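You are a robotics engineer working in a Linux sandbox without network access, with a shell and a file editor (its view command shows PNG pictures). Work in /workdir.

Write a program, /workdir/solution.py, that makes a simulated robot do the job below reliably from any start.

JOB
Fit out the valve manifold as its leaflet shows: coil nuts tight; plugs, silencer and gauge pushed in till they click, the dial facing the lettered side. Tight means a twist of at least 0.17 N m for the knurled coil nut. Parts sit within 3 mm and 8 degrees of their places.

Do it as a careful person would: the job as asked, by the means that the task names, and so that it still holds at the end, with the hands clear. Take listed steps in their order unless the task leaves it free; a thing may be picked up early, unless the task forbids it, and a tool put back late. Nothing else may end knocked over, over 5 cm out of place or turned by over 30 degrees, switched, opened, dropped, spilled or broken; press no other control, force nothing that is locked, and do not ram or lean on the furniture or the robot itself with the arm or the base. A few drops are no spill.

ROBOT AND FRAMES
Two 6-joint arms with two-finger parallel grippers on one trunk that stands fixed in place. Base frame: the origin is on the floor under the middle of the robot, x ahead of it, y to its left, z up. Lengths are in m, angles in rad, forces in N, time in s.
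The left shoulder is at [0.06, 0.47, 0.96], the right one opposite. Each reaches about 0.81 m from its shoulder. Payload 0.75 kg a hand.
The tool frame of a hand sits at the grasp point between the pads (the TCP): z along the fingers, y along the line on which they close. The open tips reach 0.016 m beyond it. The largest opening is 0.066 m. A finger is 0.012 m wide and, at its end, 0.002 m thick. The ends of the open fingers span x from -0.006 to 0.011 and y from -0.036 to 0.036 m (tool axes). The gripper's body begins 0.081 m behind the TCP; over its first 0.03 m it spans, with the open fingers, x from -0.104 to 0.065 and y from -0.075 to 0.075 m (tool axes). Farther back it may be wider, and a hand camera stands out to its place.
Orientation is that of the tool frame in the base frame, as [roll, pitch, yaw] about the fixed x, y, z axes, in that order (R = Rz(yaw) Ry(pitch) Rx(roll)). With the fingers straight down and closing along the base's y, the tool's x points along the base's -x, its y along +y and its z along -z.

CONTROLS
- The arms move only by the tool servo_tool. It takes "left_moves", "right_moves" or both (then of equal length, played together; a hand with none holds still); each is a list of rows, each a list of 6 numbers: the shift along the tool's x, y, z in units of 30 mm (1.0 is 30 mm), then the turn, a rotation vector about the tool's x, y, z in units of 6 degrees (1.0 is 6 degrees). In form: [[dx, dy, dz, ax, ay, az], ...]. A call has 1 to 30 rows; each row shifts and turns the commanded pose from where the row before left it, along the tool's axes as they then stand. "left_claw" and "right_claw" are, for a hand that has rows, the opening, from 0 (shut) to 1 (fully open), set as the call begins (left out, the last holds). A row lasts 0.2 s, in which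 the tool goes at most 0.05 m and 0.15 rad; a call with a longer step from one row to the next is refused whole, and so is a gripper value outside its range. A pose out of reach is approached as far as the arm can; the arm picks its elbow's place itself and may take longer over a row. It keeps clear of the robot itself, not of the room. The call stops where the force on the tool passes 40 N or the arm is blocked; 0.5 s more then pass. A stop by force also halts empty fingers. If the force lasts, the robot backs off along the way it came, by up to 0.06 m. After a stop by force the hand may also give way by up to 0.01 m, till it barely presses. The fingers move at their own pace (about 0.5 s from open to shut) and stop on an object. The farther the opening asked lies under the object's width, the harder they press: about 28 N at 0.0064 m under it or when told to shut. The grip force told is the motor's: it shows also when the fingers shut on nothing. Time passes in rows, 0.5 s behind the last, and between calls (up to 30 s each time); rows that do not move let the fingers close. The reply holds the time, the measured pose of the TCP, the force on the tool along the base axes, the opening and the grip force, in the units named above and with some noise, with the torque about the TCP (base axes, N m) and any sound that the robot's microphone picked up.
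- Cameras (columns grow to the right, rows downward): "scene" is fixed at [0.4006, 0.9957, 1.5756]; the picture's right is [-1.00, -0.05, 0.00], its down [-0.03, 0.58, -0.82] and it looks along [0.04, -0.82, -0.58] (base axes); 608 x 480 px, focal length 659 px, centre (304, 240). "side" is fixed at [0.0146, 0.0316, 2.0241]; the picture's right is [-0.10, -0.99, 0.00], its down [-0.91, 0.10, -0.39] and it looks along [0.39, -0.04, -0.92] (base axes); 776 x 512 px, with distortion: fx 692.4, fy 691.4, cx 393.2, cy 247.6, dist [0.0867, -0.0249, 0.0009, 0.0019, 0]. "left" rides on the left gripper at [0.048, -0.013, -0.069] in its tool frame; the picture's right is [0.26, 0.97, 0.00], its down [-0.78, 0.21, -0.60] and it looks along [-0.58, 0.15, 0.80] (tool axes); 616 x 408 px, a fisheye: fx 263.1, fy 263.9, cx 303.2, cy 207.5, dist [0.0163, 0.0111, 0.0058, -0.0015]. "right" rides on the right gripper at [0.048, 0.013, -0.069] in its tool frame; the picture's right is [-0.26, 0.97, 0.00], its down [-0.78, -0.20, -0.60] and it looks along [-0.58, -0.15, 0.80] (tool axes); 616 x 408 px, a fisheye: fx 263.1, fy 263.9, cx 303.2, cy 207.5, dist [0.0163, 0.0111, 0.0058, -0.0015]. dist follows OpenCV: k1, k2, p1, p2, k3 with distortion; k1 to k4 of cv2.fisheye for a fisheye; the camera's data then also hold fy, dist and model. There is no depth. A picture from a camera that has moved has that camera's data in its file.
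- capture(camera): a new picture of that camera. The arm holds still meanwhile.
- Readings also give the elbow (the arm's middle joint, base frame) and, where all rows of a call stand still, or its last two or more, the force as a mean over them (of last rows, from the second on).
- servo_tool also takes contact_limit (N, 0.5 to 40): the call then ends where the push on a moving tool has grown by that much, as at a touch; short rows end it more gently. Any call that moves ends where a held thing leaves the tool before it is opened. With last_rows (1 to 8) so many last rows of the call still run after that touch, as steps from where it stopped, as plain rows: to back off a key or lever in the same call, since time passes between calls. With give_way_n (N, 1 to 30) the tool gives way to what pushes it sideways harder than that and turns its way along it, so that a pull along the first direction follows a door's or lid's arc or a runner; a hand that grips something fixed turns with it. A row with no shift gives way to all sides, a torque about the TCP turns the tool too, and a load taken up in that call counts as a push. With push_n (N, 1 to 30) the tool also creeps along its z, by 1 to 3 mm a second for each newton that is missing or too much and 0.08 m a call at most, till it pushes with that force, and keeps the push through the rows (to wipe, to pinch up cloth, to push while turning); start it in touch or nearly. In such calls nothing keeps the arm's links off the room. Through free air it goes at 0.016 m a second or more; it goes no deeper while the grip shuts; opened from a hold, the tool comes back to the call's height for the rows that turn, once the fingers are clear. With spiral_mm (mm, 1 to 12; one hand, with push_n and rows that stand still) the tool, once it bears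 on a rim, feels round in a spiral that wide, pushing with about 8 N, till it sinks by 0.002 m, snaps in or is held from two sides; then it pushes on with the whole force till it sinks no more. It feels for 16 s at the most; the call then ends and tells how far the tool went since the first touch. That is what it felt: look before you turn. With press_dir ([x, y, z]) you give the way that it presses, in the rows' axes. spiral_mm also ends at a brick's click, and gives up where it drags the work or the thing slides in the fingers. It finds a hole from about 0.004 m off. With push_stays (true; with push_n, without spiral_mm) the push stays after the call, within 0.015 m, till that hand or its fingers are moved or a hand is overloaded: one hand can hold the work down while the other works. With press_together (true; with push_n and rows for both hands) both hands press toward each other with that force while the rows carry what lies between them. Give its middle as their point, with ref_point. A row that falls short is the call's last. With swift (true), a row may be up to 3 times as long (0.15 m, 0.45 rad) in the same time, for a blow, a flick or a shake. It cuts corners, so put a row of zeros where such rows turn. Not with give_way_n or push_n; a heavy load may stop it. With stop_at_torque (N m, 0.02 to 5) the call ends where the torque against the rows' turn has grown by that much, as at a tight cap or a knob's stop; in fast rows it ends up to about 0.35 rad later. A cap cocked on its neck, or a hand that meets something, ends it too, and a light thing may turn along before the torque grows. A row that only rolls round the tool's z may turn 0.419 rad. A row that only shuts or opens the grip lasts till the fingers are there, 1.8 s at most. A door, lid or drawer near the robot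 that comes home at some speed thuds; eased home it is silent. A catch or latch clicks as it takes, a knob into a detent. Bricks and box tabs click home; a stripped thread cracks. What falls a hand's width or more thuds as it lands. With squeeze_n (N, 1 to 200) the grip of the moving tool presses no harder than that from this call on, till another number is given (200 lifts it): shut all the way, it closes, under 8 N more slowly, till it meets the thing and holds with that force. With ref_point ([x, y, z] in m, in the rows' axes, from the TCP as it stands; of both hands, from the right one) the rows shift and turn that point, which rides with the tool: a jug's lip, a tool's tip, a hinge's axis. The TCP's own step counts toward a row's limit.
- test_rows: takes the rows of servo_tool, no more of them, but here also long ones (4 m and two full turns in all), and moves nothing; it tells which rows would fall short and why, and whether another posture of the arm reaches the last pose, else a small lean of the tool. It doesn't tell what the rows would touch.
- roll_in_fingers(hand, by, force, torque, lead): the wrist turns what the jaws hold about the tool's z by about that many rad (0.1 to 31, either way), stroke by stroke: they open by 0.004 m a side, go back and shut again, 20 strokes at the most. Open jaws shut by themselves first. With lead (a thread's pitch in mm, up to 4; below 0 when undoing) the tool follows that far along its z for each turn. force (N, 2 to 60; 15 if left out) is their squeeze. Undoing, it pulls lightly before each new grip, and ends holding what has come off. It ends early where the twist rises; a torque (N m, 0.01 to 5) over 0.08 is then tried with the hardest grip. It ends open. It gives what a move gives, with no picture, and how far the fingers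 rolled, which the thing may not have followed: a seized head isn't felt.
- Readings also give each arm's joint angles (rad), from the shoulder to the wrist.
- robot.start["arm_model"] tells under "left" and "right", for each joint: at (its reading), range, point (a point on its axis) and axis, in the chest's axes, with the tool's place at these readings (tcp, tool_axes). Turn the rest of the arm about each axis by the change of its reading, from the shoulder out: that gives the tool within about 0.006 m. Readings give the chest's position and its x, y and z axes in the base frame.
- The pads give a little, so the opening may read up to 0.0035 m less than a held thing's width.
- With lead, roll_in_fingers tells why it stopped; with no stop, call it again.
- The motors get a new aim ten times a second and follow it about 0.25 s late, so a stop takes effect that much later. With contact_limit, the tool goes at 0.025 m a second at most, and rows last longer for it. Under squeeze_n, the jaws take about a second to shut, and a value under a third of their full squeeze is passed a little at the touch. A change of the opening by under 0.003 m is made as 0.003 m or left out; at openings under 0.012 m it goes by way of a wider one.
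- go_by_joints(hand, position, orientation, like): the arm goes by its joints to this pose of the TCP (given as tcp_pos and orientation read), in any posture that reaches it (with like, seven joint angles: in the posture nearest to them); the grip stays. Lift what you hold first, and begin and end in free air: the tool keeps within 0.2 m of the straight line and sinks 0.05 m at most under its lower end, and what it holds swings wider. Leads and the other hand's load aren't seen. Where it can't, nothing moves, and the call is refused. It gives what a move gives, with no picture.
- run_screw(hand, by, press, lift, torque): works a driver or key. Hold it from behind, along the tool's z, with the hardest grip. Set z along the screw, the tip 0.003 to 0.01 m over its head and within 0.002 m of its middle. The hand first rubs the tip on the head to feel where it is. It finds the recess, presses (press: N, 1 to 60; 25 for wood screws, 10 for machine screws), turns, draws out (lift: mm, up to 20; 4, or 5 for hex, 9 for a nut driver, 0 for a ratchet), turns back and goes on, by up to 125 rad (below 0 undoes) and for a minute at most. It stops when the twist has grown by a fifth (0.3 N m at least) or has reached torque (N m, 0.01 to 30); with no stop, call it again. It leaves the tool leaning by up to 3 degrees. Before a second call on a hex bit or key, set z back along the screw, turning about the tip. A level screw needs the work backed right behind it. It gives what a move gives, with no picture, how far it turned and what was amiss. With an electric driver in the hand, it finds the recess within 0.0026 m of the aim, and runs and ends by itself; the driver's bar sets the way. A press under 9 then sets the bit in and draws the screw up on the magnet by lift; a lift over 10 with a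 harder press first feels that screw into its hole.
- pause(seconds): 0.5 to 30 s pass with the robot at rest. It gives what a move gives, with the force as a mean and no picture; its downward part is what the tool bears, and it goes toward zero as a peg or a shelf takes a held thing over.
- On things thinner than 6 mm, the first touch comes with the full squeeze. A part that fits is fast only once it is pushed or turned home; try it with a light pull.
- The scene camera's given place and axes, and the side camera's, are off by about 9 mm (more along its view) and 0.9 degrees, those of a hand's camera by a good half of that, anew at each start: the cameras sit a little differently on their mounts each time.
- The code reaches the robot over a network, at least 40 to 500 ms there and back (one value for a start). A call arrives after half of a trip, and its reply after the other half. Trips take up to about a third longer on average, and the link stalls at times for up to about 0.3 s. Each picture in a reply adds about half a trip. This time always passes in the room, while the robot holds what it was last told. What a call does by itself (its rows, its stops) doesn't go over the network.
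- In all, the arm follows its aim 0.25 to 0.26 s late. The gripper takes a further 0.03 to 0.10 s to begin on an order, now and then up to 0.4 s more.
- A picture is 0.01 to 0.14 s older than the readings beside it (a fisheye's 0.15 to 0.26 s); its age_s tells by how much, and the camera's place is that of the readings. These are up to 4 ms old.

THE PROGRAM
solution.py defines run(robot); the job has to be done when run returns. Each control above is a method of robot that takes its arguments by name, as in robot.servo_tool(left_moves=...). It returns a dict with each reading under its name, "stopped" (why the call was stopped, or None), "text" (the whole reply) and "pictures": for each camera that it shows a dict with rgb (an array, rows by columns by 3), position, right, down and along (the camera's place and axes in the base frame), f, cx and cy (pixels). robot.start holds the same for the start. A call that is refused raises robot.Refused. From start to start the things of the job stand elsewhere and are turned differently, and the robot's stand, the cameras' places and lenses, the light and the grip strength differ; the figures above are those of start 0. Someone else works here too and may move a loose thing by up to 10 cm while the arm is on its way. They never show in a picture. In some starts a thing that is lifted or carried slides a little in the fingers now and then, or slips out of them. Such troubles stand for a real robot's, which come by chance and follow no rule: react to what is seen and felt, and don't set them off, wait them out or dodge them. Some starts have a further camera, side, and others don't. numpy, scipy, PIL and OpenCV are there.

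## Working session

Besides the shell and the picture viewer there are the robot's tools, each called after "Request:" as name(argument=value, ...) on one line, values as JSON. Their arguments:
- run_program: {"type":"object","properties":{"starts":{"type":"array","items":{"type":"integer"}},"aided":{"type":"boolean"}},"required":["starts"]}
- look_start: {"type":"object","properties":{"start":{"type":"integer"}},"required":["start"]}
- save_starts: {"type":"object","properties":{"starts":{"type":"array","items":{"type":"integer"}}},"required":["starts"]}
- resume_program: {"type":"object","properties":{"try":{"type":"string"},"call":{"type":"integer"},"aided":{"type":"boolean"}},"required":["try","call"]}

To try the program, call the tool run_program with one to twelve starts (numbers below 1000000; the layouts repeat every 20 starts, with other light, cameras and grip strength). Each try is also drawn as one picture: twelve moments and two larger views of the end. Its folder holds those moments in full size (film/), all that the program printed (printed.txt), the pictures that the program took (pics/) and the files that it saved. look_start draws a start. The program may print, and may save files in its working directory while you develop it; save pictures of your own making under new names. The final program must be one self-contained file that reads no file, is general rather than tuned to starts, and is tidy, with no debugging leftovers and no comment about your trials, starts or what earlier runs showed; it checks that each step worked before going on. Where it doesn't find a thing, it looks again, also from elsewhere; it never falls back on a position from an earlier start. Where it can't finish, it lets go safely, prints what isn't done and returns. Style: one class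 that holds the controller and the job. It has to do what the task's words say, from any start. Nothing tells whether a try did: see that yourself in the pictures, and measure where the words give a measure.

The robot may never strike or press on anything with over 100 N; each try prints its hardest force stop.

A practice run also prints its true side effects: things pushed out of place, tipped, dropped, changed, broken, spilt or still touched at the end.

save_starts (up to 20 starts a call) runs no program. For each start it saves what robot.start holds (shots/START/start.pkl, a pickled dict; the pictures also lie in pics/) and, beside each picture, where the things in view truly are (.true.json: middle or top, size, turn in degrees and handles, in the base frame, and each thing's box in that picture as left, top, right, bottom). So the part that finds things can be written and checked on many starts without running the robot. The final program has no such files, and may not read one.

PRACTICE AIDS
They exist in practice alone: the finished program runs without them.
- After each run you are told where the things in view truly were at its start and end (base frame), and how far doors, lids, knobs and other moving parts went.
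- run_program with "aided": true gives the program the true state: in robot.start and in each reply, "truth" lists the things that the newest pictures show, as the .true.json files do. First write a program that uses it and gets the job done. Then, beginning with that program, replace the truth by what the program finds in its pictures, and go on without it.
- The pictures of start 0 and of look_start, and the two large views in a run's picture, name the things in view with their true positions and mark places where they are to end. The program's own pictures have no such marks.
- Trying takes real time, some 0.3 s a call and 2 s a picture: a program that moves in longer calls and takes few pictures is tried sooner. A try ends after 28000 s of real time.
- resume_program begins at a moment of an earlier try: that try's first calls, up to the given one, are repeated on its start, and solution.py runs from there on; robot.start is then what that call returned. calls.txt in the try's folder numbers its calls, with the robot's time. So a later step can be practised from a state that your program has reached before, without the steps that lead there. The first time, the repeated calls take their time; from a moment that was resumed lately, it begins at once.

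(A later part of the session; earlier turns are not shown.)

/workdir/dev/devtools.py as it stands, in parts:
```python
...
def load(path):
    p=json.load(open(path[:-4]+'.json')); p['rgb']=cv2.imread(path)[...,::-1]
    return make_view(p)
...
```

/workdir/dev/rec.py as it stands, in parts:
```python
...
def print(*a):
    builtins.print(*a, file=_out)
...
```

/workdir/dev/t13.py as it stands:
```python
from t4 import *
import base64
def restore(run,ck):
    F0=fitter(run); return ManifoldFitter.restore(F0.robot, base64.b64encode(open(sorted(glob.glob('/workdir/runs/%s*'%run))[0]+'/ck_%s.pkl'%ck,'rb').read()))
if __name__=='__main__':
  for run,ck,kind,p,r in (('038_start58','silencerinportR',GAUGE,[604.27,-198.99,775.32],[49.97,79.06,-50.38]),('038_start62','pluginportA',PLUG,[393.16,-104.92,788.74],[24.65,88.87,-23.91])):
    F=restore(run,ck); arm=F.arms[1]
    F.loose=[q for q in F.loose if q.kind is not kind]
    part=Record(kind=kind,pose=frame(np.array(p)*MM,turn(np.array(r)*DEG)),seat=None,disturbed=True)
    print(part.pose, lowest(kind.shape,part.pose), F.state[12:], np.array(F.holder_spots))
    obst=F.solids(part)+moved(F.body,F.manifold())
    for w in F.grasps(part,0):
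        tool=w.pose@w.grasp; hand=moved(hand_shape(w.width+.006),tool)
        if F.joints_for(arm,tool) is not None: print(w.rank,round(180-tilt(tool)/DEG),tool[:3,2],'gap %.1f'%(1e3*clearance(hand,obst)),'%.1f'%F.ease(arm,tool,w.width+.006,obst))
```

```bash
cd /workdir/dev; python3 - <<'EOF'
import pickle,numpy as np
np.set_printoptions(precision=3,suppress=True)
log=pickle.load(open('../runs/052_start124/log.pkl','rb'))
for c in range(368,len(log)):
    if 'right_joint angles' in log[c][2]: print(c,log[c][0],np.array(log[c][2]['right_joint angles']))
log=pickle.load(open('../runs/052_start117/log.pkl','rb'))
for c in range(230,250):
    if 'left_joint angles' in log[c][2]: print(c,log[c][0],np.array(log[c][2]['left_joint angles']))
EOF
cat t25.py; cat t22.py; sed -n 130,280p ../runs/052_start116/dbg.txt | grep -v "^absorb\|   miss" | cut -c1-170 | head -130
```

```text
368 servo_tool [ 0.881  0.913  0.     0.757 -0.047  1.471  0.099]
370 servo_tool [ 0.881  0.85   0.     0.883 -0.049  1.339  0.099]
372 servo_tool [ 0.881  0.846  0.     0.906 -0.049  1.314  0.101]
373 servo_tool [ 0.881  0.845  0.     0.937 -0.047  1.276  0.103]
374 servo_tool [ 0.881  0.845  0.     0.951 -0.047  1.285  3.058]
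231 servo_tool [ 0.475  0.691  0.     1.543 -0.035  0.878 -0.033]
232 servo_tool [ 0.475  0.609  0.     1.525 -0.031  0.977 -0.038]
233 servo_tool [ 0.475  0.536  0.     1.484 -0.035  1.094 -0.037]
234 servo_tool [ 0.552  0.501  0.     1.81  -0.031  0.803  0.044]
236 servo_tool [ 0.552  0.555  0.     1.815 -0.035  0.752  0.037]
237 servo_tool [ 0.55   0.567  0.     1.815 -0.028  0.74   0.03 ]
238 servo_tool [ 0.55   0.48   0.     1.799 -0.03   0.843  0.033]
240 servo_tool [ 0.859  0.3    0.     1.77  -0.37   0.829  1.044]
242 servo_tool [ 0.918  0.552  0.     1.361 -0.396  1.281  1.89 ]
244 servo_tool [ 0.658  0.232  0.     1.871  0.113  0.674 -0.321]
246 servo_tool [ 0.831  0.84   0.     0.845 -0.241  1.721  2.564]
248 servo_tool [ 0.552 -0.211  0.     2.255 -0.026  0.747  0.035]
from t13 import *
import sys,time
run='045_start79'
V=[v for v in run_views(run) if 450<v.meta['i']<465]
F=restore(run,'gaugeinportP')
mounted=[s for seat in F.fitted() for s in moved(seat.kind.shape,seat.pose)]
ims=[]
for v in V:
    F.state=v.meta['state']; guess=inverse(v.pose)@F.manifold()
    t=time.time()
    f=find_manifold(v,v.pose,F.body,v.covers)
    print(v.meta['i'],'find',f and (f.support,step_of(inverse(guess)@f.pose)/np.repeat([MM,DEG],3)),'%.1fs'%(time.time()-t)); t=time.time()
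    f=find_manifold(v,v.pose,F.body+mounted,v.covers)
    print('   find mounted',f and (f.support,step_of(inverse(guess)@f.pose)/np.repeat([MM,DEG],3)),'%.1fs'%(time.time()-t)); t=time.time()
    variants=[guess@upright((x*MM,0,0),yaw*DEG) for x in (-12,0,12) for yaw in (-8,-4,0,4,8)]
    f=locate(v,F.body+mounted,guess,spread(15,4),v.covers,radius=40,variants=variants,tries=3)
    print('   wide',f.support,step_of(inverse(guess)@f.pose)/np.repeat([MM,DEG],3),'%.1fs'%(time.time()-t))
    cov=v.covers+moved(mounted,f.pose)
    g=refine(v,F.body,f.pose,f.pose,spread(8,2),cov)
    print('   then',g.support,g.count,step_of(inverse(guess)@g.pose)/np.repeat([MM,DEG],3))
    ims.append(draw(v,[outline(v,F.body,g.pose,cov)],sc=1,gain=1.3))
tile(ims,'/tmp/a.jpg',3)
from t13 import *
for ck,hand,names in (('coil3',0,range(6)),('pluginportA',1,range(6,10)),('coil3',1,range(10)),('pluginportA',0,range(10))):
    F=restore('041_start76',ck); arm=F.arms[hand]; print(ck,arm.name,F.state[12:])
    F.travel=lambda arm,tool,o: None
    for i in names:
        seat=F.seats[i]; top=apply(F.manifold()@seat.pose,seat.kind.height*UP)
        print('  ',seat.name,[[int(F.peer_at(arm,top,[F.state[15]+s*DEG],(l,))) for l in (20,35)] for s in (0,50,-50)])
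 #63[124] l servo 7  p [375.6  52.3 804.1] F [ 12 -16 -11] w 14.8 g 33 Tz -0.32 
 #63[124] r servo 7  p [377.7 -82.  802.5] F [-11 -19   4] w 18.4 g 33 Tz -0.30 
 #64[126] l servo 7  p [373.8  70.4 804.5] F [ 14 -16 -10] w 14.8 g 33 Tz -0.36 
 #64[126] r servo 7  p [379.6 -63.5 802.6] F [-12 -20   2] w 18.4 g 33 Tz -0.42 
 #65[128] l servo 7  p [370.7  88.6 804.6] F [ 14 -13 -11] w 14.8 g 33 Tz -0.26 
 #65[128] r servo 7  p [381.1 -44.3 802.3] F [-14 -18   1] w 18.4 g 33 Tz -0.34 
 #66[130] l servo 7  p [367.4 104.8 804.9] F [ 16 -14  -9] w 14.8 g 33 Tz -0.38 
 #66[130] r servo 7  p [384.  -27.1 802.1] F [-16 -24   4] w 18.4 g 33 Tz -0.31 
 #67[132] l servo 7  p [363.4 122.3 804.8] F [ 16 -13  -3] w 14.8 g 33 Tz -0.40 
 #67[132] r servo 7  p [386.5  -8.3 801.8] F [-16 -26   4] w 18.4 g 33 Tz -0.26 
 #68[134] l servo 7  p [360.1 139.2 805.1] F [ 16 -13  -2] w 14.8 g 34 Tz -0.20 
 #68[134] r servo 7  p [390.4   9.9 801.7] F [-19 -29   3] w 18.4 g 33 Tz -0.26 
 #69[136] l servo 7  p [356.8 154.9 805. ] F [ 15 -13  -1] w 14.8 g 33 Tz -0.12 
 #69[136] r servo 7  p [394.2  27.7 801.6] F [-18 -30   4] w 18.4 g 33 Tz -0.23 
 #70[138] l servo 7  p [354.  171.8 805.1] F [ 15 -11  -1] w 14.8 g 34 Tz -0.02 
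 #70[138] r servo 7  p [398.2  46.7 801.4] F [-20 -32   3] w 18.4 g 33 Tz -0.25 
 #71[140] l servo 7  p [354.  171.8 805.4] F [1 0 0] w 14.8 g 33 Tz -0.07 stopped in row 6 (right hand): the force on the tool passed its limit at 40 N (the reading
 #71[140] r servo 7  p [398.   46.7 801.2] F [-3 -2 -1] w 18.4 g 33 Tz -0.12 stopped in row 6 (right hand): the force on the tool passed its limit at 40 N (the reading
 #72[141] l servo 3  p [353.9 171.8 805.3] F [ 5 -3  0] w 14.8 g 33 Tz -0.32 
 #72[141] r servo 3  p [398.2  46.6 801.2] F [-3 -4 -5] w 18.4 g 33 Tz -0.22 
 #73[143] l servo 2 claw=0.55 p [354.2 171.8 805.4] F [ 4 -1 -3] w 35.6 g 0 Tz -0.13 
 #74[144] r servo 2 claw=0.55 p [398.3  46.7 801.6] F [-2 -2 -3] w 36.4 g 0 Tz -0.11 
 #75[145] l servo 3  p [344.8 194.4 837.8] F [ 7 -6 -5] w 35.6 g 0 Tz 0.22 
 #76[146] r servo 2  p [407.1  26.6 840.8] F [13 13 -3] w 36.4 g 0 Tz -0.17 
 #77[147] l servo 2 claw=0.52 p [344.2 195.1 837.7] F [ 6 -6 -5] w 35.6 g 0 Tz 0.19 
 #78[150] l servo 13  p [405.8 195.5 832.9] F [ 2 -1  4] w 35.6 g 0 Tz -0.23 
fit014 manifold sup 0.65  719 [405.05 112.13 741.7 ] [ 0.02 -0.09 18.7 ]
 #80[156] l servo 13  p [347.3 188.1 835. ] F [ 2 -1  4] w 35.6 g 0 Tz -0.21 
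fit015 manifold sup 0.74  856 [408.14 116.25 741.22] [ 0.25 -0.26 18.69]
slide miss [  1.78   2.39   0.69   0.     0.   322.24]
 #82[158] r servo 2 claw=0.52 p [406.3  24.3 843.1] F [ 6  7 -3] w 33.1 g 0 Tz -0.10 
fit016 manifold sup 0.8  790 [408.22 114.97 743.09] [ 0.44  0.01 18.33]
slide miss [  2.19   3.13   0.39   0.     0.   322.66]
 #84[160] l servo 5  p [359.2 169.3 804.8] F [-6  6  4] w 35.6 g 0 Tz -0.18 
 #85[161] l servo 2 claw=0.00 p [355.9 166.8 804.5] F [-3  4  6] w 14.8 g 33 Tz 0.14 stopped in row 1 (left hand): the force on the tool passed its limit at 40 N (the rea
 #86[162] r servo 6  p [405.5  35.4 801.5] F [ -9 -18  13] w 33.1 g 0 Tz 0.10 
 #87[163] r servo 2 claw=0.00 p [402.2  37.  801.8] F [ -9 -10   2] w 18.4 g 33 Tz -0.04 stopped in row 1 (right hand): the force on the tool passed its limit at 40 N (th
 #88[165] l servo 7  p [356.  165.1 808.7] F [12  1 -9] w 14.8 g 3 Tz -0.09 
 #88[165] r servo 7  p [402.2  35.7 803.4] F [16 15 -7] w 18.7 g 4 Tz -0.06 
 #89[167] l servo 7  p [353.7 156.  819.6] F [1 1 0] w 13.7 g 0 Tz 0.01 stopped in row 3 (left hand): the held thing left the tool; the commanded pose is now the 
 #89[167] r servo 7  p [401.6  34.8 805.7] F [ 0  1 -1] w 19.4 g 7 Tz 0.09 stopped in row 3 (left hand): the held thing left the tool; the commanded pose is now the 
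 #90[168] l servo 3  p [353.2 156.8 818.9] F [ 3 -1 -1] w 13.7 g 0 Tz -0.22 
 #90[168] r servo 3  p [401.6  34.8 805.7] F [ 8  7 -3] w 19.4 g 7 Tz 0.14 
 #91[170] l servo 2 claw=0.55 p [354.  156.5 819.1] F [ 4 -2 -4] w 35.6 g 0 Tz -0.13 
 #92[171] r servo 2 claw=0.55 p [401.6  34.8 805.8] F [ 5  7 -2] w 36.4 g 0 Tz 0.09 
 #93[172] l servo 2  p [348.9 180.9 851.5] F [ 7 -6 -6] w 35.6 g 0 Tz 0.21 
 #94[173] r servo 2  p [407.3  14.4 844.6] F [10 12 -4] w 36.4 g 0 Tz -0.16 
 #95[174] l servo 2 claw=0.52 p [348.3 181.6 852.3] F [ 6 -5 -5] w 35.6 g 0 Tz 0.22 
 #96[176] l servo 9  p [347.8 184.9 835.6] F [3 0 3] w 35.6 g 0 Tz -0.25 
fit017 manifold sup 0.72  862 [409.25 114.62 742.26] [ 0.09 -0.16 18.95]
slide miss [  3.9    4.35   0.73   0.     0.   330.59]
 #98[178] r servo 2 claw=0.52 p [406.4  12.3 844.2] F [ 8 10 -4] w 33.1 g 0 Tz -0.02 
fit018 manifold sup 0.81  830 [407.86 114.55 742.5 ] [ 0.26  0.08 18.72]
slide miss [  3.18   4.08   0.79   0.     0.   327.73]
 #100[180] l servo 5  p [359.2 169.7 805.3] F [-7  8  9] w 35.6 g 0 Tz -0.27 
 #101[181] l servo 2 claw=0.00 p [355.8 166.5 804.7] F [-13   9  14] w 14.8 g 33 Tz 0.11 
 #102[183] r servo 7  p [401.1  37.1 801.9] F [-11 -13   3] w 33.1 g 0 Tz 0.16 
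 #103[185] r servo 2 claw=0.00 p [401.5  37.6 801.9] F [-13 -16   4] w 18.4 g 33 Tz -0.14 
 #104[187] l servo 7  p [355.2 166.4 805. ] F [13 -1 -6] w 14.8 g 33 Tz -0.01 
 #104[187] r servo 7  p [401.4  37.2 802.2] F [16 19 -8] w 18.4 g 34 Tz 0.09 
 #105[189] l servo 7  p [351.2 167.4 805.2] F [-14   0  -6] w 13.7 g 33 Tz 0.34 
 #105[189] r servo 7  p [378.1  36.2 803.6] F [17 16 -5] w 19.4 g 33 Tz 0.23 
 #106[191] l servo 7  p [354.8 169.2 805.1] F [-14  -2  -7] w 13.7 g 33 Tz -0.13 
 #106[191] r servo 7  p [375.7  37.3 803.6] F [12 11 -4] w 19.1 g 33 Tz -0.04 
 #107[192] l servo 3  p [355.5 169.9 804.8] F [ 3 -1  2] w 13.7 g 33 Tz -0.22 
 #107[192] r servo 3  p [375.6  37.5 803.4] F [2 0 2] w 19.1 g 33 Tz 0.37 
 #108[194] l servo 2 claw=0.55 p [355.9 169.9 804.8] F [ 2 -2  2] w 36.4 g 0 Tz -0.21 
 #109[195] r servo 2 claw=0.55 p [376.   37.8 803.6] F [ 2  2 -1] w 36.0 g 0 Tz 0.21 
 #110[196] l servo 2  p [356.3 194.6 834.6] F [ 7 -5 -6] w 36.4 g 0 Tz 0.22 
 #111[197] r servo 2  p [375.5  14.9 835.4] F [ 9 11 -5] w 36.0 g 0 Tz -0.12 
 #112[198] l servo 2 claw=0.52 p [355.7 196.  834.2] F [ 6 -3 -6] w 33.5 g 0 Tz 0.14 
 #113[201] l servo 10  p [336.7 192.7 836.8] F [3 1 2] w 33.5 g 0 Tz -0.21 
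fit019 manifold sup 0.7  796 [398.49 111.31 742.24] [0.03 0.02 7.43]
slide miss [ -6.46   1.27   0.85   0.     0.   130.13]
 #115[204] r servo 2 claw=0.52 p [374.4  13.2 835.7] F [ 3  6 -5] w 33.1 g 0 Tz -0.14 
fit020 manifold sup 0.78  795 [398.07 111.15 743.12] [ 0.27 -0.    7.3 ]
slide miss [ -6.79   0.81   0.88   0.     0.   128.01]
 #117[206] l servo 6  p [362.3 176.7 805.3] F [-10  13  14] w 33.8 g 1 Tz -0.41 
 #118[207] l servo 2 claw=0.00 p [357.4 174.5 804.9] F [-2 -1 -1] w 21.6 g 0 Tz 0.16 stopped in row 1 (left hand): the force on the tool passed its limit at 49 N (the rea
 #119[208] r servo 6  p [383.4  34.  802.4] F [ -6 -11   8] w 32.8 g 0 Tz 0.16 
 #120[210] r servo 2 claw=0.00 p [377.2  36.9 802.2] F [ -9 -18  19] w 18.4 g 33 Tz 0.02 
 #121[212] l servo 7  p [360.8 175.1 805.8] F [-7  2  0] w 22.3 g 3 Tz -0.16 
 #121[212] r servo 7  p [377.4  36.7 801.9] F [-20 -21  17] w 18.4 g 33 Tz 0.34 
 #122[214] l servo 7  p [372.8 175.9 807.8] F [-21   2   3] w 23.4 g 6 Tz 0.30 
 #122[214] r servo 7  p [381.3  40.9 802.2] F [-4 -3 14] w 18.7 g 33 Tz 0.80 
 #123[216] l servo 7  p [373.3 175.7 807.6] F [-18   4   7] w 23.8 g 7 Tz 0.04 
 #123[216] r servo 7  p [381.4  40.9 802.3] F [-1  1 13] w 18.7 g 34 Tz 0.73 
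 #124[217] l servo 3  p [371.9 176.1 807.2] F [-3  0 -2] w 22.0 g 0 Tz 0.20 
 #124[217] r servo 3  p [381.3  41.2 802.5] F [ -3 -10  11] w 18.7 g 33 Tz 0.32 
 #125[218] l servo 2 claw=0.55 p [373.5 176.  808.1] F [ 0 -1 -2] w 35.6 g 0 Tz 0.12 
 #126[220] r servo 2 claw=0.55 p [382.5  42.  803. ] F [-4 -7  5] w 35.6 g 0 Tz 0.03 
 #127[220] l servo 2  p [374.8 199.3 840.2] F [ 7 -5 -5] w 35.6 g 0 Tz 0.18 
 #128[222] r servo 2  p [378.5  20.4 824.7] F [ 8 11 -3] w 35.6 g 0 Tz -0.15 
fitting the coil 1: the manifold doesn't slide to its place
 #129[223] l servo 2 claw=0.78 p [374.1 200.7 840.6] F [ 7 -5 -4] w 51.8 g 0 Tz 0.12 
 #130[224] l servo 5  p [372.3 201.7 886.7] F [-1  0 -6] w 51.8 g 0 Tz 0.22 
 #131[226] r servo 2 claw=0.78 p [377.8  18.9 824.4] F [ 8 10 -5] w 51.8 g 0 Tz -0.10 
 #132[227] r servo 5  p [378.4  16.5 869.1] F [-1 -3 -6] w 51.8 g 0 Tz -0.13 
 #133[232] r servo 21  p [ 357.1 -420.5  988.9] F [-2  2 -7] w 51.8 g 0 Tz 0.01 
 #134[236] l servo 16 claw=1.00 p [475.  232.1 930. ] F [-8  5  0] w 65.9 g 0 Tz -0.02 
spot coil [580.12 256.34 741.49] 0.68 0.95 0 185
spot coil [578.86 190.4  741.37] 0.24 0.98 0 169
spot coil [577.71 123.85 741.1 ] 0.27 0.8 0 179
spot coil nut [500.24 258.6  741.34] 0.06 0.77 0 158
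spot coil nut [498.84 191.94 740.98] 0.07 0.71 0 158
spot coil nut [497.27 125.43 741.07] 0.13 0.83 0 158
plan True  17.57 [-0.   -0.    0.03 -0.    2.79  0.  ] [0.58 0.12 0.74] 0 -> [0.43 0.06 0.78] 0
 #136[242] l servo 13 claw=0.66 p [577.2 127.8 807.2] F [-2  1  3] w 43.9 g 0 Tz 0.03 
fit021 coil sup 0.06  167 [574.45 111.53 745.9 ] [  0.26   0.12 -81.07]
fitting the coil 1: the coil isn't where it was
 #138[243] l servo 2 claw=0.91 p [576.  128.2 805.1] F [2 0 3] w 59.8 g 0 Tz -0.06 
 #139[245] l servo 5  p [577.4 127.4 853. ] F [-2  1 -6] w 59.8 g 0 Tz 0.15 
```

```bash
cd /workdir/runs; sed -n 60,150p 052_start116/dbg.txt | grep -v "^absorb" | cut -c1-130 | head -84; grep -c "doesn't slide" 04[0-6]_start*/dbg.txt 052*/dbg.txt | grep -v ":0"
```

```text
   miss [-3.45  1.51 -0.7 ] pull [-8.95  0.08  3.15]
 #33[74] l servo 7  p [476.   25.9 811. ] F [ 15 -11  -4] w 15.8 g 0 Tz -0.19 
 #33[74] r servo 7  p [ 488.9 -100.3  808.1] F [ 27  10 -11] w 18.7 g 32 Tz -0.21 
   miss [ 7.8   4.15 -3.2 ] pull [-4.17  2.09  1.9 ]
   miss [-2.74  0.71 -1.67] pull [-9.76 -0.06  2.67]
 #34[76] l servo 7  p [461.3  27.5 814.7] F [13 -9 -5] w 15.8 g 0 Tz -0.21 
 #34[76] r servo 7  p [469.8 -99.  809.4] F [ 27  12 -11] w 19.1 g 32 Tz -0.17 
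   miss [ 3.64  2.58 -6.91] pull [-3.45  2.54  0.05]
   miss [-2.36 -0.55 -3.04] pull [-10.63  -0.64   1.98]
 #35[78] l servo 7  p [448.9  28.5 812.1] F [-3  2  0] w 15.8 g 0 Tz 0.09 stopped in row 6 (right hand): the held thing left the t
 #35[78] r servo 7  p [440.7 -90.5 809.2] F [2 1 1] w 0.0 g 26 Tz 0.10 stopped in row 6 (right hand): the held thing left the tool
 #36[80] l servo 3  p [448.8  28.9 811.9] F [-4  3 -2] w 15.8 g 0 Tz 0.21 
 #36[80] r servo 3  p [440.6 -91.3 808.7] F [ 2  0 -2] w 0.0 g 26 Tz 0.22 
 #37[81] l servo 2 claw=0.55 p [449.1  28.8 812.3] F [-2  2 -2] w 36.0 g 0 Tz -0.05 
 #38[82] r servo 2 claw=0.55 p [439.6 -89.7 809.5] F [ 3  4 -1] w 36.0 g 0 Tz 0.21 
 #39[83] l servo 2  p [450.8  51.6 850.3] F [12 -9 -5] w 36.0 g 0 Tz 0.14 
 #40[84] r servo 2  p [ 441.1 -113.   845.3] F [ 8  6 -5] w 36.0 g 0 Tz -0.18 
 #41[86] l servo 2 claw=0.52 p [450.8  52.5 850.6] F [ 7 -7 -4] w 33.1 g 0 Tz 0.18 
 #42[88] l servo 7  p [446.8  63.4 830.2] F [ 1 -2  4] w 33.1 g 0 Tz -0.24 
fit011 manifold sup 0.79  760 [512.11 -45.72 739.96] [  0.24   0.47 -19.01]
 #44[92] l servo 13  p [516.4  49.9 829.9] F [ 5 -3  4] w 33.1 g 0 Tz -0.20 
fit012 manifold sup 0.69  726 [510.93 -49.29 741.37] [ -0.32   0.15 -18.76]
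slide miss [ 106.77 -158.1    -0.46    0.      0.   -333.23]
 #46[94] r servo 2 claw=0.52 p [ 440.3 -114.4  847.4] F [ 4  4 -4] w 33.1 g 0 Tz -0.16 
 #47[96] r servo 8  p [ 454.5 -126.5  833. ] F [2 1 4] w 33.1 g 0 Tz 0.16 
fit013 manifold sup 0.81  750 [513.28 -44.68 741.39] [  0.14  -0.01 -19.49]
slide miss [ 106.09 -158.     -0.34    0.      0.   -337.69]
 #49[98] l servo 5  p [505.1  26.4 804.1] F [-18  11   3] w 33.1 g 1 Tz -0.20 
 #50[99] l servo 2 claw=0.00 p [502.4  26.1 803.9] F [-26  20   9] w 14.8 g 33 Tz 0.15 
 #51[101] r servo 6  p [ 459.6 -100.7  800.7] F [-9 -7  4] w 33.1 g 0 Tz 0.18 
 #52[102] r servo 2 claw=0.00 p [ 461.1 -100.2  800.7] F [-12  -8   4] w 18.4 g 33 Tz -0.24 
 #53[104] l servo 7  p [501.9  26.2 804.3] F [ -1   5 -10] w 14.8 g 33 Tz 0.31 
 #53[104] r servo 7  p [ 460.9 -100.   801.4] F [18  3 -8] w 18.4 g 33 Tz 0.02 
   miss [0. 0. 0.] pull [-7.92  1.16  3.5 ]
   miss [0. 0. 0.] pull [-7.92  1.16  3.5 ]
 #54[106] l servo 7  p [482.1  29.  804.2] F [ 25 -11  -7] w 14.8 g 33 Tz -0.35 
 #54[106] r servo 7  p [445.7 -99.1 801.6] F [ 17   6 -12] w 18.4 g 33 Tz -0.38 
   miss [-1.97 -0.81  0.09] pull [-8.42  1.17  3.55]
   miss [ 0.5  -1.1  -0.15] pull [-7.92  0.76  3.43]
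 #55[108] l servo 7  p [461.7  30.9 804.1] F [23 -8 -7] w 14.8 g 33 Tz -0.39 
 #55[108] r servo 7  p [431.5 -99.5 802. ] F [ 20   6 -10] w 18.4 g 33 Tz 0.07 
   miss [-3.39 -0.95  0.16] pull [-9.33  1.32  3.58]
   miss [ 0.13 -0.69 -0.55] pull [-7.99  0.47  3.22]
 #56[111] l servo 7  p [440.7  32.2 804.1] F [22 -7 -7] w 14.8 g 33 Tz -0.38 
 #56[111] r servo 7  p [418.1 -99.9 802. ] F [ 17   8 -16] w 18.4 g 33 Tz -0.39 
   miss [-4.17 -0.83  0.18] pull [-10.47   1.6    3.59]
   miss [-0.85 -0.07 -0.6 ] pull [-8.28  0.3   3.2 ]
 #57[113] l servo 7  p [417.5  34.4 804.1] F [21 -5 -8] w 14.8 g 33 Tz -0.41 
 #57[113] r servo 7  p [402.8 -99.3 802.4] F [ 19   7 -10] w 18.4 g 32 Tz -0.11 
   miss [-2.66 -1.74  0.12] pull [-11.01   1.22   3.56]
   miss [ 0.22 -0.25 -1.01] pull [-8.24  0.22  3.  ]
 #58[115] l servo 7  p [396.8  34.8 804. ] F [21 -5 -7] w 14.8 g 33 Tz -0.40 
 #58[115] r servo 7  p [389.7 -99.5 802.5] F [16  4 -8] w 18.4 g 33 Tz -0.22 
   miss [-3.48 -1.09  0.27] pull [-11.88   1.22   3.64]
   miss [-0.79  0.53 -1.09] pull [-8.42  0.37  2.95]
 #59[117] l servo 7  p [374.3  35.6 804.1] F [21 -4 -7] w 14.8 g 33 Tz -0.43 
 #59[117] r servo 7  p [376.9 -99.  802.4] F [17  3 -9] w 18.4 g 33 Tz -0.12 
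   miss [-2.57 -1.03  0.15] pull [-12.48   1.08   3.57]
   miss [-2.07  0.84 -0.94] pull [-8.95  0.51  3.03]
 #60[119] l servo 7  p [373.5  35.4 804.2] F [16  0 -5] w 14.8 g 33 Tz -0.22 
 #60[119] r servo 7  p [375.6 -99.1 802.6] F [15  1 -9] w 18.4 g 32 Tz -0.32 
   miss [-1.76 -0.84  0.03] pull [-12.77   0.91   3.51]
   miss [-0.76  1.   -1.17] pull [-9.06  0.9   2.92]
 #61[120] l servo 3  p [373.7  35.  804.1] F [-5  9  2] w 14.8 g 33 Tz -0.11 
 #61[120] r servo 3  p [375.4 -99.4 802.3] F [-2  0 -4] w 18.4 g 33 Tz -0.08 
 #62[122] l servo 7  p [373.9  35.2 804. ] F [ 4 -8 -5] w 14.8 g 33 Tz -0.22 
 #62[122] r servo 7  p [375.6 -99.  802.4] F [ -8 -16   3] w 18.4 g 33 Tz -0.06 
   miss [0. 0. 0.] pull [0.04 8.   3.5 ]
   miss [0. 0. 0.] pull [0.04 8.   3.5 ]
 #63[124] l servo 7  p [375.6  52.3 804.1] F [ 12 -16 -11] w 14.8 g 33 Tz -0.32 
 #63[124] r servo 7  p [377.7 -82.  802.5] F [-11 -19   4] w 18.4 g 33 Tz -0.30 
   miss [-4.85  0.72 -0.1 ] pull [-1.52  9.05  3.45]
   miss [ 0.35  1.01 -0.09] pull [0.27 8.53 3.46]
 #64[126] l servo 7  p [373.8  70.4 804.5] F [ 14 -16 -10] w 14.8 g 33 Tz -0.36 
 #64[126] r servo 7  p [379.6 -63.5 802.6] F [-12 -20   2] w 18.4 g 33 Tz -0.42 
   miss [-6.26  0.33 -0.49] pull [-3.53 10.14  3.26]
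   miss [ 0.97  0.55 -0.19] pull [0.62 8.91 3.4 ]
 #65[128] l servo 7  p [370.7  88.6 804.6] F [ 14 -13 -11] w 14.8 g 33 Tz -0.26 
 #65[128] r servo 7  p [381.1 -44.3 802.3] F [-14 -18   1] w 18.4 g 33 Tz -0.34 
   miss [-6.2  -0.35 -0.63] pull [-5.5  10.91  3.18]
   miss [ 2.03 -0.42  0.13] pull [1.14 8.96 3.57]
 #66[130] l servo 7  p [367.4 104.8 804.9] F [ 16 -14  -9] w 14.8 g 33 Tz -0.38 
 #66[130] r servo 7  p [384.  -27.1 802.1] F [-16 -24   4] w 18.4 g 33 Tz -0.31 
   miss [-5.88  0.79 -0.9 ] pull [-6.77 10.86  3.05]
052_start116/dbg.txt:2
052_start120/dbg.txt:3
```

View /workdir/runs/052_start116/film.png

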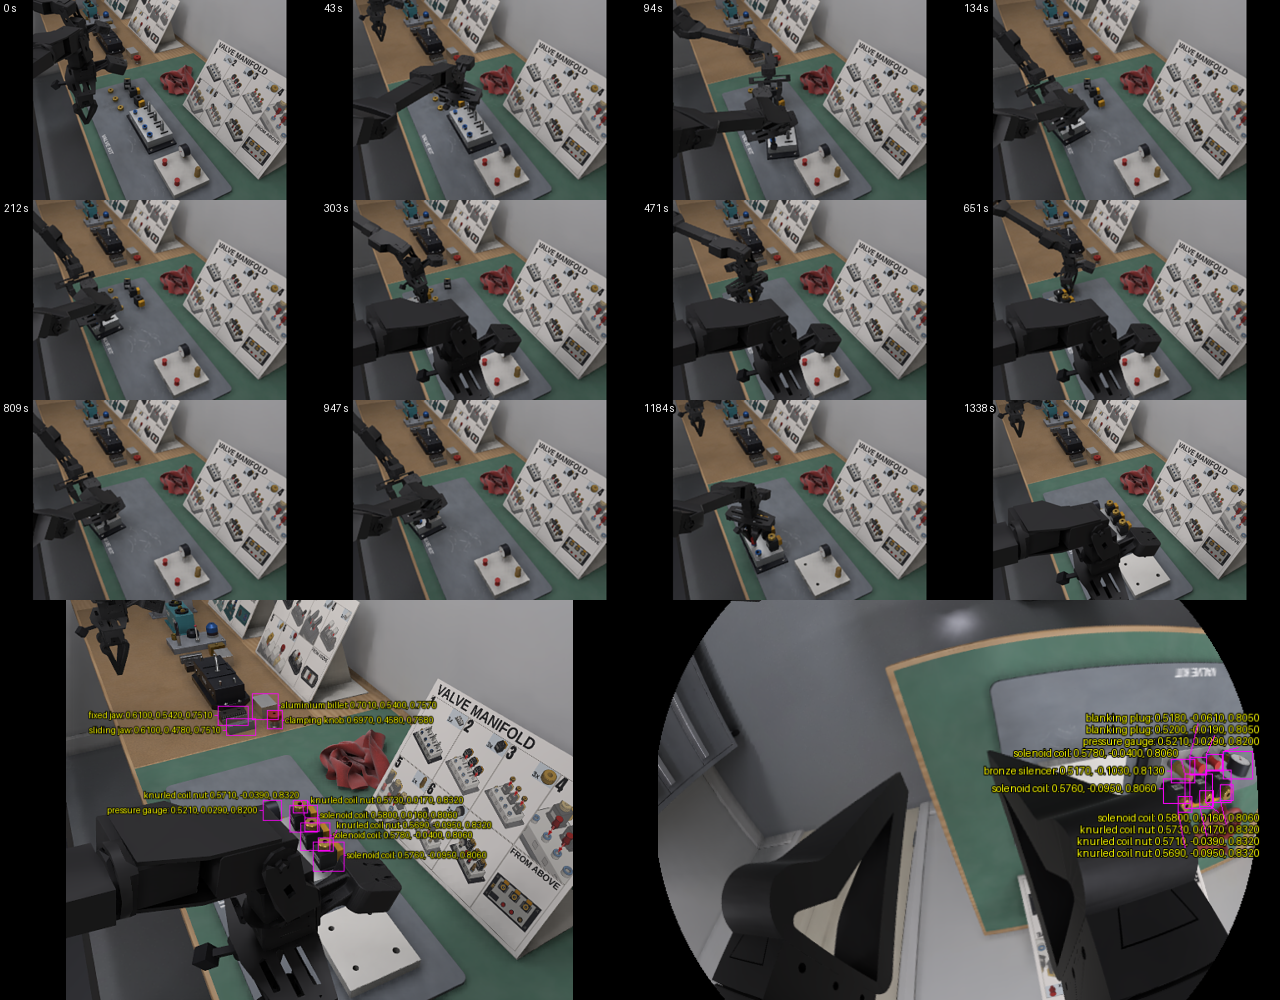

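```bash
cd /workdir/runs; grep -c "claw=0.00.*passed its limit" 04[0-6]_start*/dbg.txt 052*/dbg.txt | grep -v ":0" | tr '\n' ' '; echo; sed -n 425,447p 052_start116/dbg.txt | grep -v "^absorb\|   miss" | cut -c1-150; echo ...;  sed -n 655,720p 052_start116/dbg.txt | grep -v "^absorb\|   miss" | cut -c1-150; echo; grep -n "passed its" 052_start121/dbg.txt | cut -c1-140
```

```text
040_start58/dbg.txt:1 052_start116/dbg.txt:4 052_start119/dbg.txt:1 
 #206[373] l servo 27  p [432.2  66.5 865.6] F [ 3 -3  4] w 22.0 g 33 Tz -0.03 
fit055 held coil nut sup 0.58  120 [432.49  69.31 846.39] [ -0.     1.63 -40.92]
   held change [-0.58  2.28  0.32 -0.68  1.41 -0.  ]
fit056 manifold sup 0.82  251 [407.66 118.23 738.62] [ 0.25 -0.04  4.46]
   line [-1.43  5.54 30.7 ]
 #208[375] l servo 4  p [434.4  61.7 855.9] F [ 3 -2  4] w 22.0 g 34 Tz -0.01 
   at [ 1.29  0.68 20.93]
fit057 held coil nut sup 0.72  119 [435.62  64.36 836.23] [ -0.1   -0.33 -40.52]
   held change [ 0.33  0.31 -0.49 -0.02 -0.43 -0.  ]
fit058 manifold sup 0.82  216 [407.95 118.03 738.58] [ 0.22 -0.17  4.53]
   line [ 1.53  0.73 20.49]
 #210[376] l servo 2  p [432.8  60.  852.1] F [-5  6  1] w 22.0 g 33 Tz -0.09 
   at [-0.07 -0.86 16.57]
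 #211[378] l servo 5  p [432.1  61.  845.2] F [ 3 -2 18] w 22.0 g 34 Tz 0.01 
   at [-0.74  0.1   9.64]
 #212[380] l servo 8 stop_at_torque=0.15 p [429.3  62.9 843.9] F [-9 10 17] w 22.0 g 33 Tz 0.04 
   turned [-4.94 -3.29  8.33]
 #213[382] l servo 5  p [424.8  66.5 854. ] F [ -6   4 -23] w 22.0 g 32 Tz 0.07 
 #214[386] l servo 30  p [434.   63.  905.3] F [ 7 -8  2] w 0.0 g 24 Tz 0.01 stopped in row 17 (left hand): the held thing left the tool; the commande
fitting the coil nut 1: the coil nut slipped out of the fingers
fit059 manifold sup 0.68  437 [413.43 115.78 739.22] [ 0.63 -0.23  8.68]
...
 #351[654] l servo 5  p [495.5 257.8 805.9] F [-2  1 -6] w 23.8 g 33 Tz 0.02 
 #352[657] l servo 10  p [423.9 181.3 865.4] F [ 2 -1  4] w 23.8 g 34 Tz -0.10 
fit087 held coil nut sup 0.6  130 [424.15 184.03 846.48] [  0.11   0.62 -33.43]
   held change [-0.42  2.14  0.54 -0.62  0.72  0.  ]
fit088 manifold sup 0.71  465 [419.57 123.04 739.07] [-0.2   0.37 11.63]
   line [-6.15  1.38 30.42]
 #354[659] l servo 4  p [433.2 179.  857.2] F [-5  4  3] w 23.8 g 33 Tz 0.05 
   at [ 3.44 -1.11 22.23]
fit089 held coil nut sup 0.74  124 [434.22 181.6  837.72] [ -0.03  -0.82 -33.97]
   held change [ 0.32  0.31 -0.53  0.12 -0.26 -0.  ]
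fit090 manifold sup 0.76  359 [420.49 122.52 739.75] [-0.3   0.08 11.76]
   line [ 3.55 -0.64 20.99]
 #356[662] l servo 3  p [430.8 179.9 854. ] F [ 2 -2  3] w 23.8 g 33 Tz -0.02 
   at [ 0.89  0.33 17.82]
 #357[663] l servo 5  p [429.9 179.7 845.8] F [-1  0 19] w 23.0 g 33 Tz -0.11 
   at [0.15 0.24 9.66]
 #358[666] l servo 8 stop_at_torque=0.15 p [425.1 182.3 842.5] F [-8  6 17] w 22.3 g 33 Tz 0.01 
   turned [-5.9 -2.   6.2]
 #359[668] l servo 5  p [415.8 183.3 849.9] F [  0  -5 -32] w 22.3 g 33 Tz 0.06 
 #360[669] l servo 29  p [411.5 189.3 849.8] F [ -2   6 -10] w 22.3 g 33 Tz 0.13 stopped in row 4 (left hand): the force on the tool passed its limit 
fitting the coil nut 3: the left arm was stopped: stopped in row 4 (left hand): the force on the tool passed its limit at 40 N (the readings are from 
 #361[671] l servo 5  p [401.7 185.2 863.2] F [  5  -8 -36] w 22.3 g 33 Tz 0.10 
 #362[677] l servo 30  p [400.5 190.8 861. ] F [ -1   5 -11] w 22.3 g 33 Tz 0.10 stopped in row 3 (left hand): the force on the tool passed its limit 
fitting the coil nut 3: the left arm was stopped: stopped in row 3 (left hand): the force on the tool passed its limit at 40 N (the readings are from 
 #363[679] l servo 5  p [399.4 184.9 915. ] F [-4  3 -2] w 0.0 g 25 Tz 0.00 stopped in row 5 (left hand): the held thing left the tool; the commanded 
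fitting the coil nut 3: the coil nut slipped out of the fingers
fit091 manifold sup 0.78  573 [389.6  136.14 739.62] [ 0.17 -0.4  23.73]
fit092 seated coil nut sup 0.9  155 [387.22 195.93 825.38] [ 0.55  0.17 24.96]
SEATED coil nut 3 [ 0.52 -0.16  8.24  0.49  0.46  1.23]
   reverse False
 #365[689] l servo 28  p [358.7 420.2 990.5] F [ 9 -2 -1] w 0.0 g 26 Tz 0.00 
 #366[690] l servo 2 claw=0.52 p [357.7 421.  990.6] F [ 7 -2  0] w 33.8 g 0 Tz 0.05 
 #367[695] l servo 21  p [325.6 209.7 832.7] F [2 0 3] w 33.8 g 0 Tz -0.24 
fit093 manifold sup 0.63  567 [397.6  134.64 741.66] [-0.08  0.01 23.72]
slide miss [ -7.75  25.     0.34   0.     0.   414.45]
 #369[700] r servo 2 claw=0.52 p [ 358.9 -420.9  995.9] F [-2  0 -3] w 33.8 g 0 Tz 0.02 
 #370[705] r servo 23  p [406.3  38.5 826.9] F [3 3 3] w 33.8 g 0 Tz 0.17 
fit094 manifold sup 0.73  525 [395.9  135.85 741.6 ] [ 0.41 -0.16 23.44]
slide miss [ -8.73  25.1    0.4    0.     0.   411.07]
 #372[708] l servo 6  p [342.3 186.2 804.8] F [-10  11  16] w 33.8 g 0 Tz -0.28 
 #373[709] l servo 2 claw=0.00 p [340.2 183.  804.1] F [-13  10  15] w 14.8 g 33 Tz -0.16 
 #374[710] r servo 5  p [396.9  58.7 800.6] F [-12 -17   4] w 33.8 g 0 Tz 0.20 
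 #375[712] r servo 2 claw=0.00 p [396.4  59.2 800.6] F [-17 -22   5] w 18.4 g 33 Tz -0.13 
 #376[714] l servo 7  p [340.5 182.6 804.2] F [-14  18  12] w 14.8 g 33 Tz 0.07 
 #376[714] r servo 7  p [396.8  58.4 800.4] F [ -7   6 -11] w 18.4 g 33 Tz -0.17 
 #377[716] l servo 7  p [346.5 170.8 804.5] F [-19   5   7] w 13.7 g 33 Tz 0.29 
 #377[716] r servo 7  p [398.2  44.7 801.4] F [ 19  32 -13] w 19.4 g 33 Tz 0.33 
 #378[718] l servo 7  p [345.7 168.4 804.7] F [2 4 5] w 13.0 g 33 Tz -0.27 stopped in row 7 (left hand): the force on the tool passed its limit at 40 
 #378[718] r servo 7  p [397.4  43.3 801.5] F [-5 -3 -5] w 19.8 g 33 Tz -0.32 stopped in row 7 (left hand): the force on the tool passed its limit at 
 #379[720] l servo 3  p [345.7 168.3 804.7] F [ 3 -1 -1] w 13.0 g 32 Tz -0.10 
 #379[720] r servo 3  p [397.4  43.2 801.6] F [-3  0 -8] w 19.8 g 33 Tz -0.26 
 #380[721] l servo 2 claw=0.55 p [340.8 168.  804.7] F [-7  3  5] w 33.8 g 0 Tz 0.65 
 #381[722] r servo 2 claw=0.55 p [398.   42.9 802.1] F [-3 -2 -2] w 35.6 g 0 Tz -0.09 
 #382[723] l servo 2  p [345.6 190.2 839.6] F [ 8 -5 -5] w 36.0 g 0 Tz 0.24 

213: #91[191] l servo 6  p [413.8  45.9 828.3] F [ 3 -6  6] w 29.3 g 33 Tz 0.18 stopped in row 6 (left hand): the force on the tool passed i
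215: #92[193] l servo 6  p [414.4  45.7 828. ] F [-3  1  3] w 29.3 g 33 Tz -0.06 stopped in row 6 (left hand): the force on the tool passed 
620: #332[676] l servo 7  p [395.1  21.  805.3] F [2 0 4] w 12.5 g 33 Tz 0.17 stopped in row 3 (left hand): the force on the tool passed its
621: #332[676] r servo 7  p [ 396.8 -126.1  805.7] F [-4 -2 -1] w 0.0 g 23 Tz -0.17 stopped in row 3 (left hand): the force on the tool pass
895: #462[917] l servo 7  p [381.9 -31.7 783. ] F [ 4 -6 -1] w 23.8 g 0 Tz -0.12 stopped in row 5 (right hand): the force on the tool passed
896: #462[917] r servo 7  p [ 406.6 -147.5  784.5] F [ 6  4 -1] w 23.2 g 3 Tz -0.01 stopped in row 5 (right hand): the force on the tool pas
921: #476[938] l servo 7  p [407.1 -26.7 778.2] F [ 3 -7  0] w 23.8 g 0 Tz -0.01 stopped in row 4 (right hand): the force on the tool passed
922: #476[938] r servo 7  p [ 430.5 -140.   784. ] F [ 6  4 -2] w 21.0 g 0 Tz -0.03 stopped in row 4 (right hand): the force on the tool pas
```

```bash
cd /workdir/runs; grep -h -B3 "^   turned" 052_start*/dbg.txt | grep "^   at\|^   turned" | tr -d '[]' | awk '{printf "%s %.1f %.1f | ", $1, sqrt($2*$2+$3*$3), $4; if($1=="turned") print ""}' | sort -k7 -n | tail -50 | column -c 200; grep -h "passed its limit" 04[056]_start*/dbg.txt | awk '{print $2,$4,$5}' | sed 's/ p$//' | sort | uniq -c | sort -rn | head
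```

```text
     21 the in port
     14 r 4
     11 r 7
     11 l 7
      8 r 10 push_n=30.00
      2 the nut 3:
      2 r 10 push_n=28.00
      1 r 9
      1 r 8
      1 r 2 claw=0.00bash: column: command not found
```

```bash
cd /workdir/runs; sed -n 862,960p 052_start121/dbg.txt | grep -v "^absorb\|   miss" | cut -c1-130 | head -70; cd ../dev; grep -n "def run_views" -A16 devtools.py
```

```text
 #446[884] r servo 10 push_n=14.00 p [395.6   4.  838.5] F [-4 -7 13] w 38.7 g 33 Tz 0.08  heard: snap
 #447[885] r servo 6 contact_limit=1.00 p [395.6   4.  838.4] F [0 0 0] w 38.7 g 33 Tz 0.13 stopped in row 2 (right hand): the for
   felt [1.09 0.89 0.08]
 #448[887] r servo 2 claw=0.83 p [395.4   4.1 838.5] F [ -6 -10  -1] w 54.8 g 0 Tz 0.03 
 #449[888] r servo 5  p [395.7   4.2 886.6] F [ 0 -3 -6] w 54.8 g 0 Tz 0.00 
fit121 manifold sup 0.75  567 [429.7  -61.68 746.54] [-0.05 -0.51  1.4 ]
fit122 seated gauge sup 0.78  118 [397.86   3.72 798.63] [-0.28  0.23  1.45]
SEATED gauge in port P [ 0.22  0.04  0.21 -0.22  0.72  0.07]
   reverse False
CHECKPOINT gaugeinportP call 450 clock 9883
slide miss [-124.67  -36.92    0.14    0.      0.      5.44]
 #451[894] r servo 19  p [ 355.9 -417.7  993.2] F [12  2  1] w 54.8 g 0 Tz 0.00 
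 #452[895] l servo 2 claw=0.36 p [ 360.5  420.2 1000.4] F [-2  1 -2] w 23.8 g 0 Tz -0.01 
 #453[900] l servo 23  p [341.1 -24.  806.5] F [ 0 -3  4] w 23.8 g 0 Tz 0.17 
fit123 manifold sup 0.92  305 [428.25 -62.72 746.25] [-0.21 -0.27  1.06]
slide miss [-124.67  -36.94    0.19    0.      0.      5.09]
 #455[903] r servo 2 claw=0.36 p [ 353.9 -418.5  992.9] F [ 3  0 -2] w 23.8 g 0 Tz -0.02 
 #456[907] r servo 16  p [ 371.9 -167.4  822.4] F [2 2 5] w 23.8 g 0 Tz 0.03 
fit124 manifold sup 0.94  186 [427.84 -61.38 745.69] [ 0.11 -0.41  1.49]
slide miss [-124.69  -36.94    0.05    0.      0.      4.96]
 #458[909] l servo 5  p [360.1 -37.8 782. ] F [-5 11  4] w 23.8 g 0 Tz 0.21 
 #459[911] r servo 6  p [ 376.3 -154.3  783.7] F [-6 -7  3] w 23.8 g 0 Tz 0.04 
 #460[913] l servo 7  p [361.9 -37.4 782.1] F [-15   4   1] w 22.5 g 0 Tz 0.04 
 #460[913] r servo 7  p [ 383.4 -152.8  786.7] F [-6 -3  4] w 24.3 g 2 Tz 0.08 
 #461[915] l servo 7  p [379.1 -30.7 783.9] F [-18   7   3] w 22.5 g 0 Tz 0.30 
 #461[915] r servo 7  p [ 402.2 -146.1  787.7] F [-18 -11   2] w 24.3 g 2 Tz 0.14 
 #462[917] l servo 7  p [381.9 -31.7 783. ] F [ 4 -6 -1] w 23.8 g 0 Tz -0.12 stopped in row 5 (right hand): the force on the tool 
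 #462[917] r servo 7  p [ 406.6 -147.5  784.5] F [ 6  4 -1] w 23.2 g 3 Tz -0.01 stopped in row 5 (right hand): the force on the to
 #463[918] l servo 3  p [381.  -31.1 782.6] F [ 2  0 -4] w 23.8 g 0 Tz -0.16 
 #463[918] r servo 3  p [ 404.1 -145.2  784.3] F [ 6  6 -5] w 24.3 g 0 Tz -0.06 
 #464[920] l servo 2 claw=0.55 p [381.4 -31.1 782.9] F [  5 -10  -3] w 35.7 g 0 Tz 0.17 
 #465[922] r servo 2 claw=0.55 p [ 404.3 -144.9  784.6] F [-2 -2  0] w 36.2 g 0 Tz -0.05 
 #466[923] l servo 2  p [360.8 -22.5 822.6] F [  5 -11  -5] w 35.7 g 0 Tz -0.19 
 #467[924] r servo 2  p [ 394.5 -155.1  826.3] F [ 8  7 -6] w 36.2 g 0 Tz -0.02 
 #468[925] l servo 2 claw=0.36 p [360.  -21.3 823.1] F [ 5 -9 -4] w 23.8 g 0 Tz -0.10 
fit125 manifold sup 0.92  326 [453.99 -57.69 746.46] [-0.18 -0.5   1.99]
slide miss [-99.11 -32.78   0.05   0.     0.    17.44]
 #470[927] r servo 2 claw=0.36 p [ 393.6 -155.5  827. ] F [ 5  5 -5] w 24.3 g 0 Tz -0.02 
fit126 manifold sup 0.97  213 [453.39 -56.75 745.15] [-0.06 -0.58  2.4 ]
slide miss [-99.18 -32.41  -0.18   0.     0.    20.09]
 #472[930] l servo 7  p [382.7 -31.9 778.4] F [-6 11  4] w 23.8 g 0 Tz 0.25 
 #473[932] r servo 6  p [ 403.7 -149.3  782.9] F [-8 -7  4] w 24.3 g 0 Tz 0.03 
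 #474[934] l servo 7  p [386.5 -32.  779. ] F [-16   6   4] w 22.7 g 0 Tz 0.16 
 #474[934] r servo 7  p [ 410.4 -147.7  785.5] F [-9 -6  1] w 24.5 g 1 Tz 0.07 
 #475[936] l servo 7  p [403.1 -26.4 778.2] F [-20  11   4] w 22.5 g 0 Tz 0.24 
 #475[936] r servo 7  p [ 426.5 -141.3  786.2] F [-18 -11   4] w 22.7 g 6 Tz 0.16 
 #476[938] l servo 7  p [407.1 -26.7 778.2] F [ 3 -7  0] w 23.8 g 0 Tz -0.01 stopped in row 4 (right hand): the force on the tool 
 #476[938] r servo 7  p [ 430.5 -140.   784. ] F [ 6  4 -2] w 21.0 g 0 Tz -0.03 stopped in row 4 (right hand): the force on the to
 #477[939] l servo 3  p [404.6 -26.1 776.3] F [  7 -12  -5] w 23.8 g 0 Tz 0.18 
 #477[939] r servo 3  p [ 428.7 -141.1  782.5] F [ 9  7 -5] w 24.0 g 0 Tz 0.02 
 #478[941] l servo 2 claw=0.55 p [404.4 -26.1 776.4] F [ 2 -6 -4] w 35.7 g 0 Tz 0.15 
 #479[943] r servo 2 claw=0.55 p [ 428.6 -140.8  782.7] F [3 4 0] w 36.0 g 0 Tz 0.06 
 #480[944] l servo 2  p [385.5 -18.4 816.4] F [  7 -12  -5] w 35.7 g 0 Tz -0.16 
 #481[945] r servo 2  p [ 418.3 -152.   826.1] F [ 9  8 -5] w 36.0 g 0 Tz -0.10 
 #482[947] l servo 2 claw=0.36 p [384.3 -16.8 816.1] F [ 3 -5 -5] w 23.8 g 0 Tz -0.09 
fit127 manifold sup 0.87  300 [477.65 -51.75 746.05] [-0.26 -0.21  1.96]
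slide miss [-75.05 -27.28  -0.18   0.     0.    17.29]
 #484[949] r servo 2 claw=0.36 p [ 417.3 -153.3  826.1] F [ 5  4 -5] w 24.0 g 0 Tz 0.00 
fit128 manifold sup 0.94  189 [477.38 -50.67 744.91] [-0.04 -0.51  2.46]
slide miss [-75.06 -26.86  -0.41   0.     0.    20.61]
 #486[951] l servo 6  p [405.1 -26.1 778.4] F [-7 11  3] w 23.8 g 0 Tz 0.13 
 #487[953] r servo 6  p [ 428.7 -144.2  782.2] F [-7 -6  3] w 24.0 g 0 Tz 0.07 
 #488[955] l servo 7  p [410.3 -23.7 778.7] F [-18  13   3] w 23.0 g 0 Tz -0.08 
 #488[955] r servo 7  p [ 434.5 -141.8  785.5] F [-11  -7   3] w 24.3 g 1 Tz 0.10 
 #489[958] l servo 7  p [428.3 -14.8 779.6] F [-22  10   4] w 22.7 g 0 Tz 0.21 
 #489[958] r servo 7  p [ 451.9 -133.3  783.9] F [-23 -15   3] w 24.5 g 4 Tz 0.01 
 #490[959] l servo 7  p [431.2 -13.8 779.6] F [ 0 -1  0] w 23.5 g 0 Tz -0.01 stopped in row 1 (right hand): the held thing left th
 #490[959] r servo 7  p [ 455.4 -133.   785.2] F [4 4 1] w 23.8 g 1 Tz 0.05 stopped in row 1 (right hand): the held thing left the
 #491[960] l servo 3  p [431.2 -14.3 780. ] F [  5 -10  -3] w 23.5 g 0 Tz 0.23 
 #491[960] r servo 3  p [ 455.4 -133.3  785.1] F [ 2  2 -3] w 23.8 g 0 Tz 0.08 
53:def run_views(run):
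54-    import glob
55-    d=sorted(glob.glob('/workdir/runs/%s*'%run))[0]
56-    log=pickle.load(open(d+'/log.pkl','rb')); f=open(d+'/views.pkl','rb'); out=[]
57-    while True:
58-        try: m=pickle.load(f)
59-        except EOFError: return out
60-        v=make_view(log[m['i']][2]['pictures'][m['arm']]); v.pose=m['pose']; v.meta=m
61-        v.covers=moved(finger_shape(m['opening']),m['mount']); out.append(v)
62-def run_fits(run):
63-    """fit number -> (name, world pose, view)"""
64-    import glob,re
65-    d=sorted(glob.glob('/workdir/runs/%s*'%run))[0]; V=run_views(run); out={}; call=0
66-    for l in open(d+'/dbg.txt'):
67-        m=re.match(r' #(\d+)\[',l)
68-        if m: call=int(m.group(1))
69-        m=re.match(r'fit(\d+) (.*) sup (\S+) .*\[(.*)\] \[(.*)\]',l)
```

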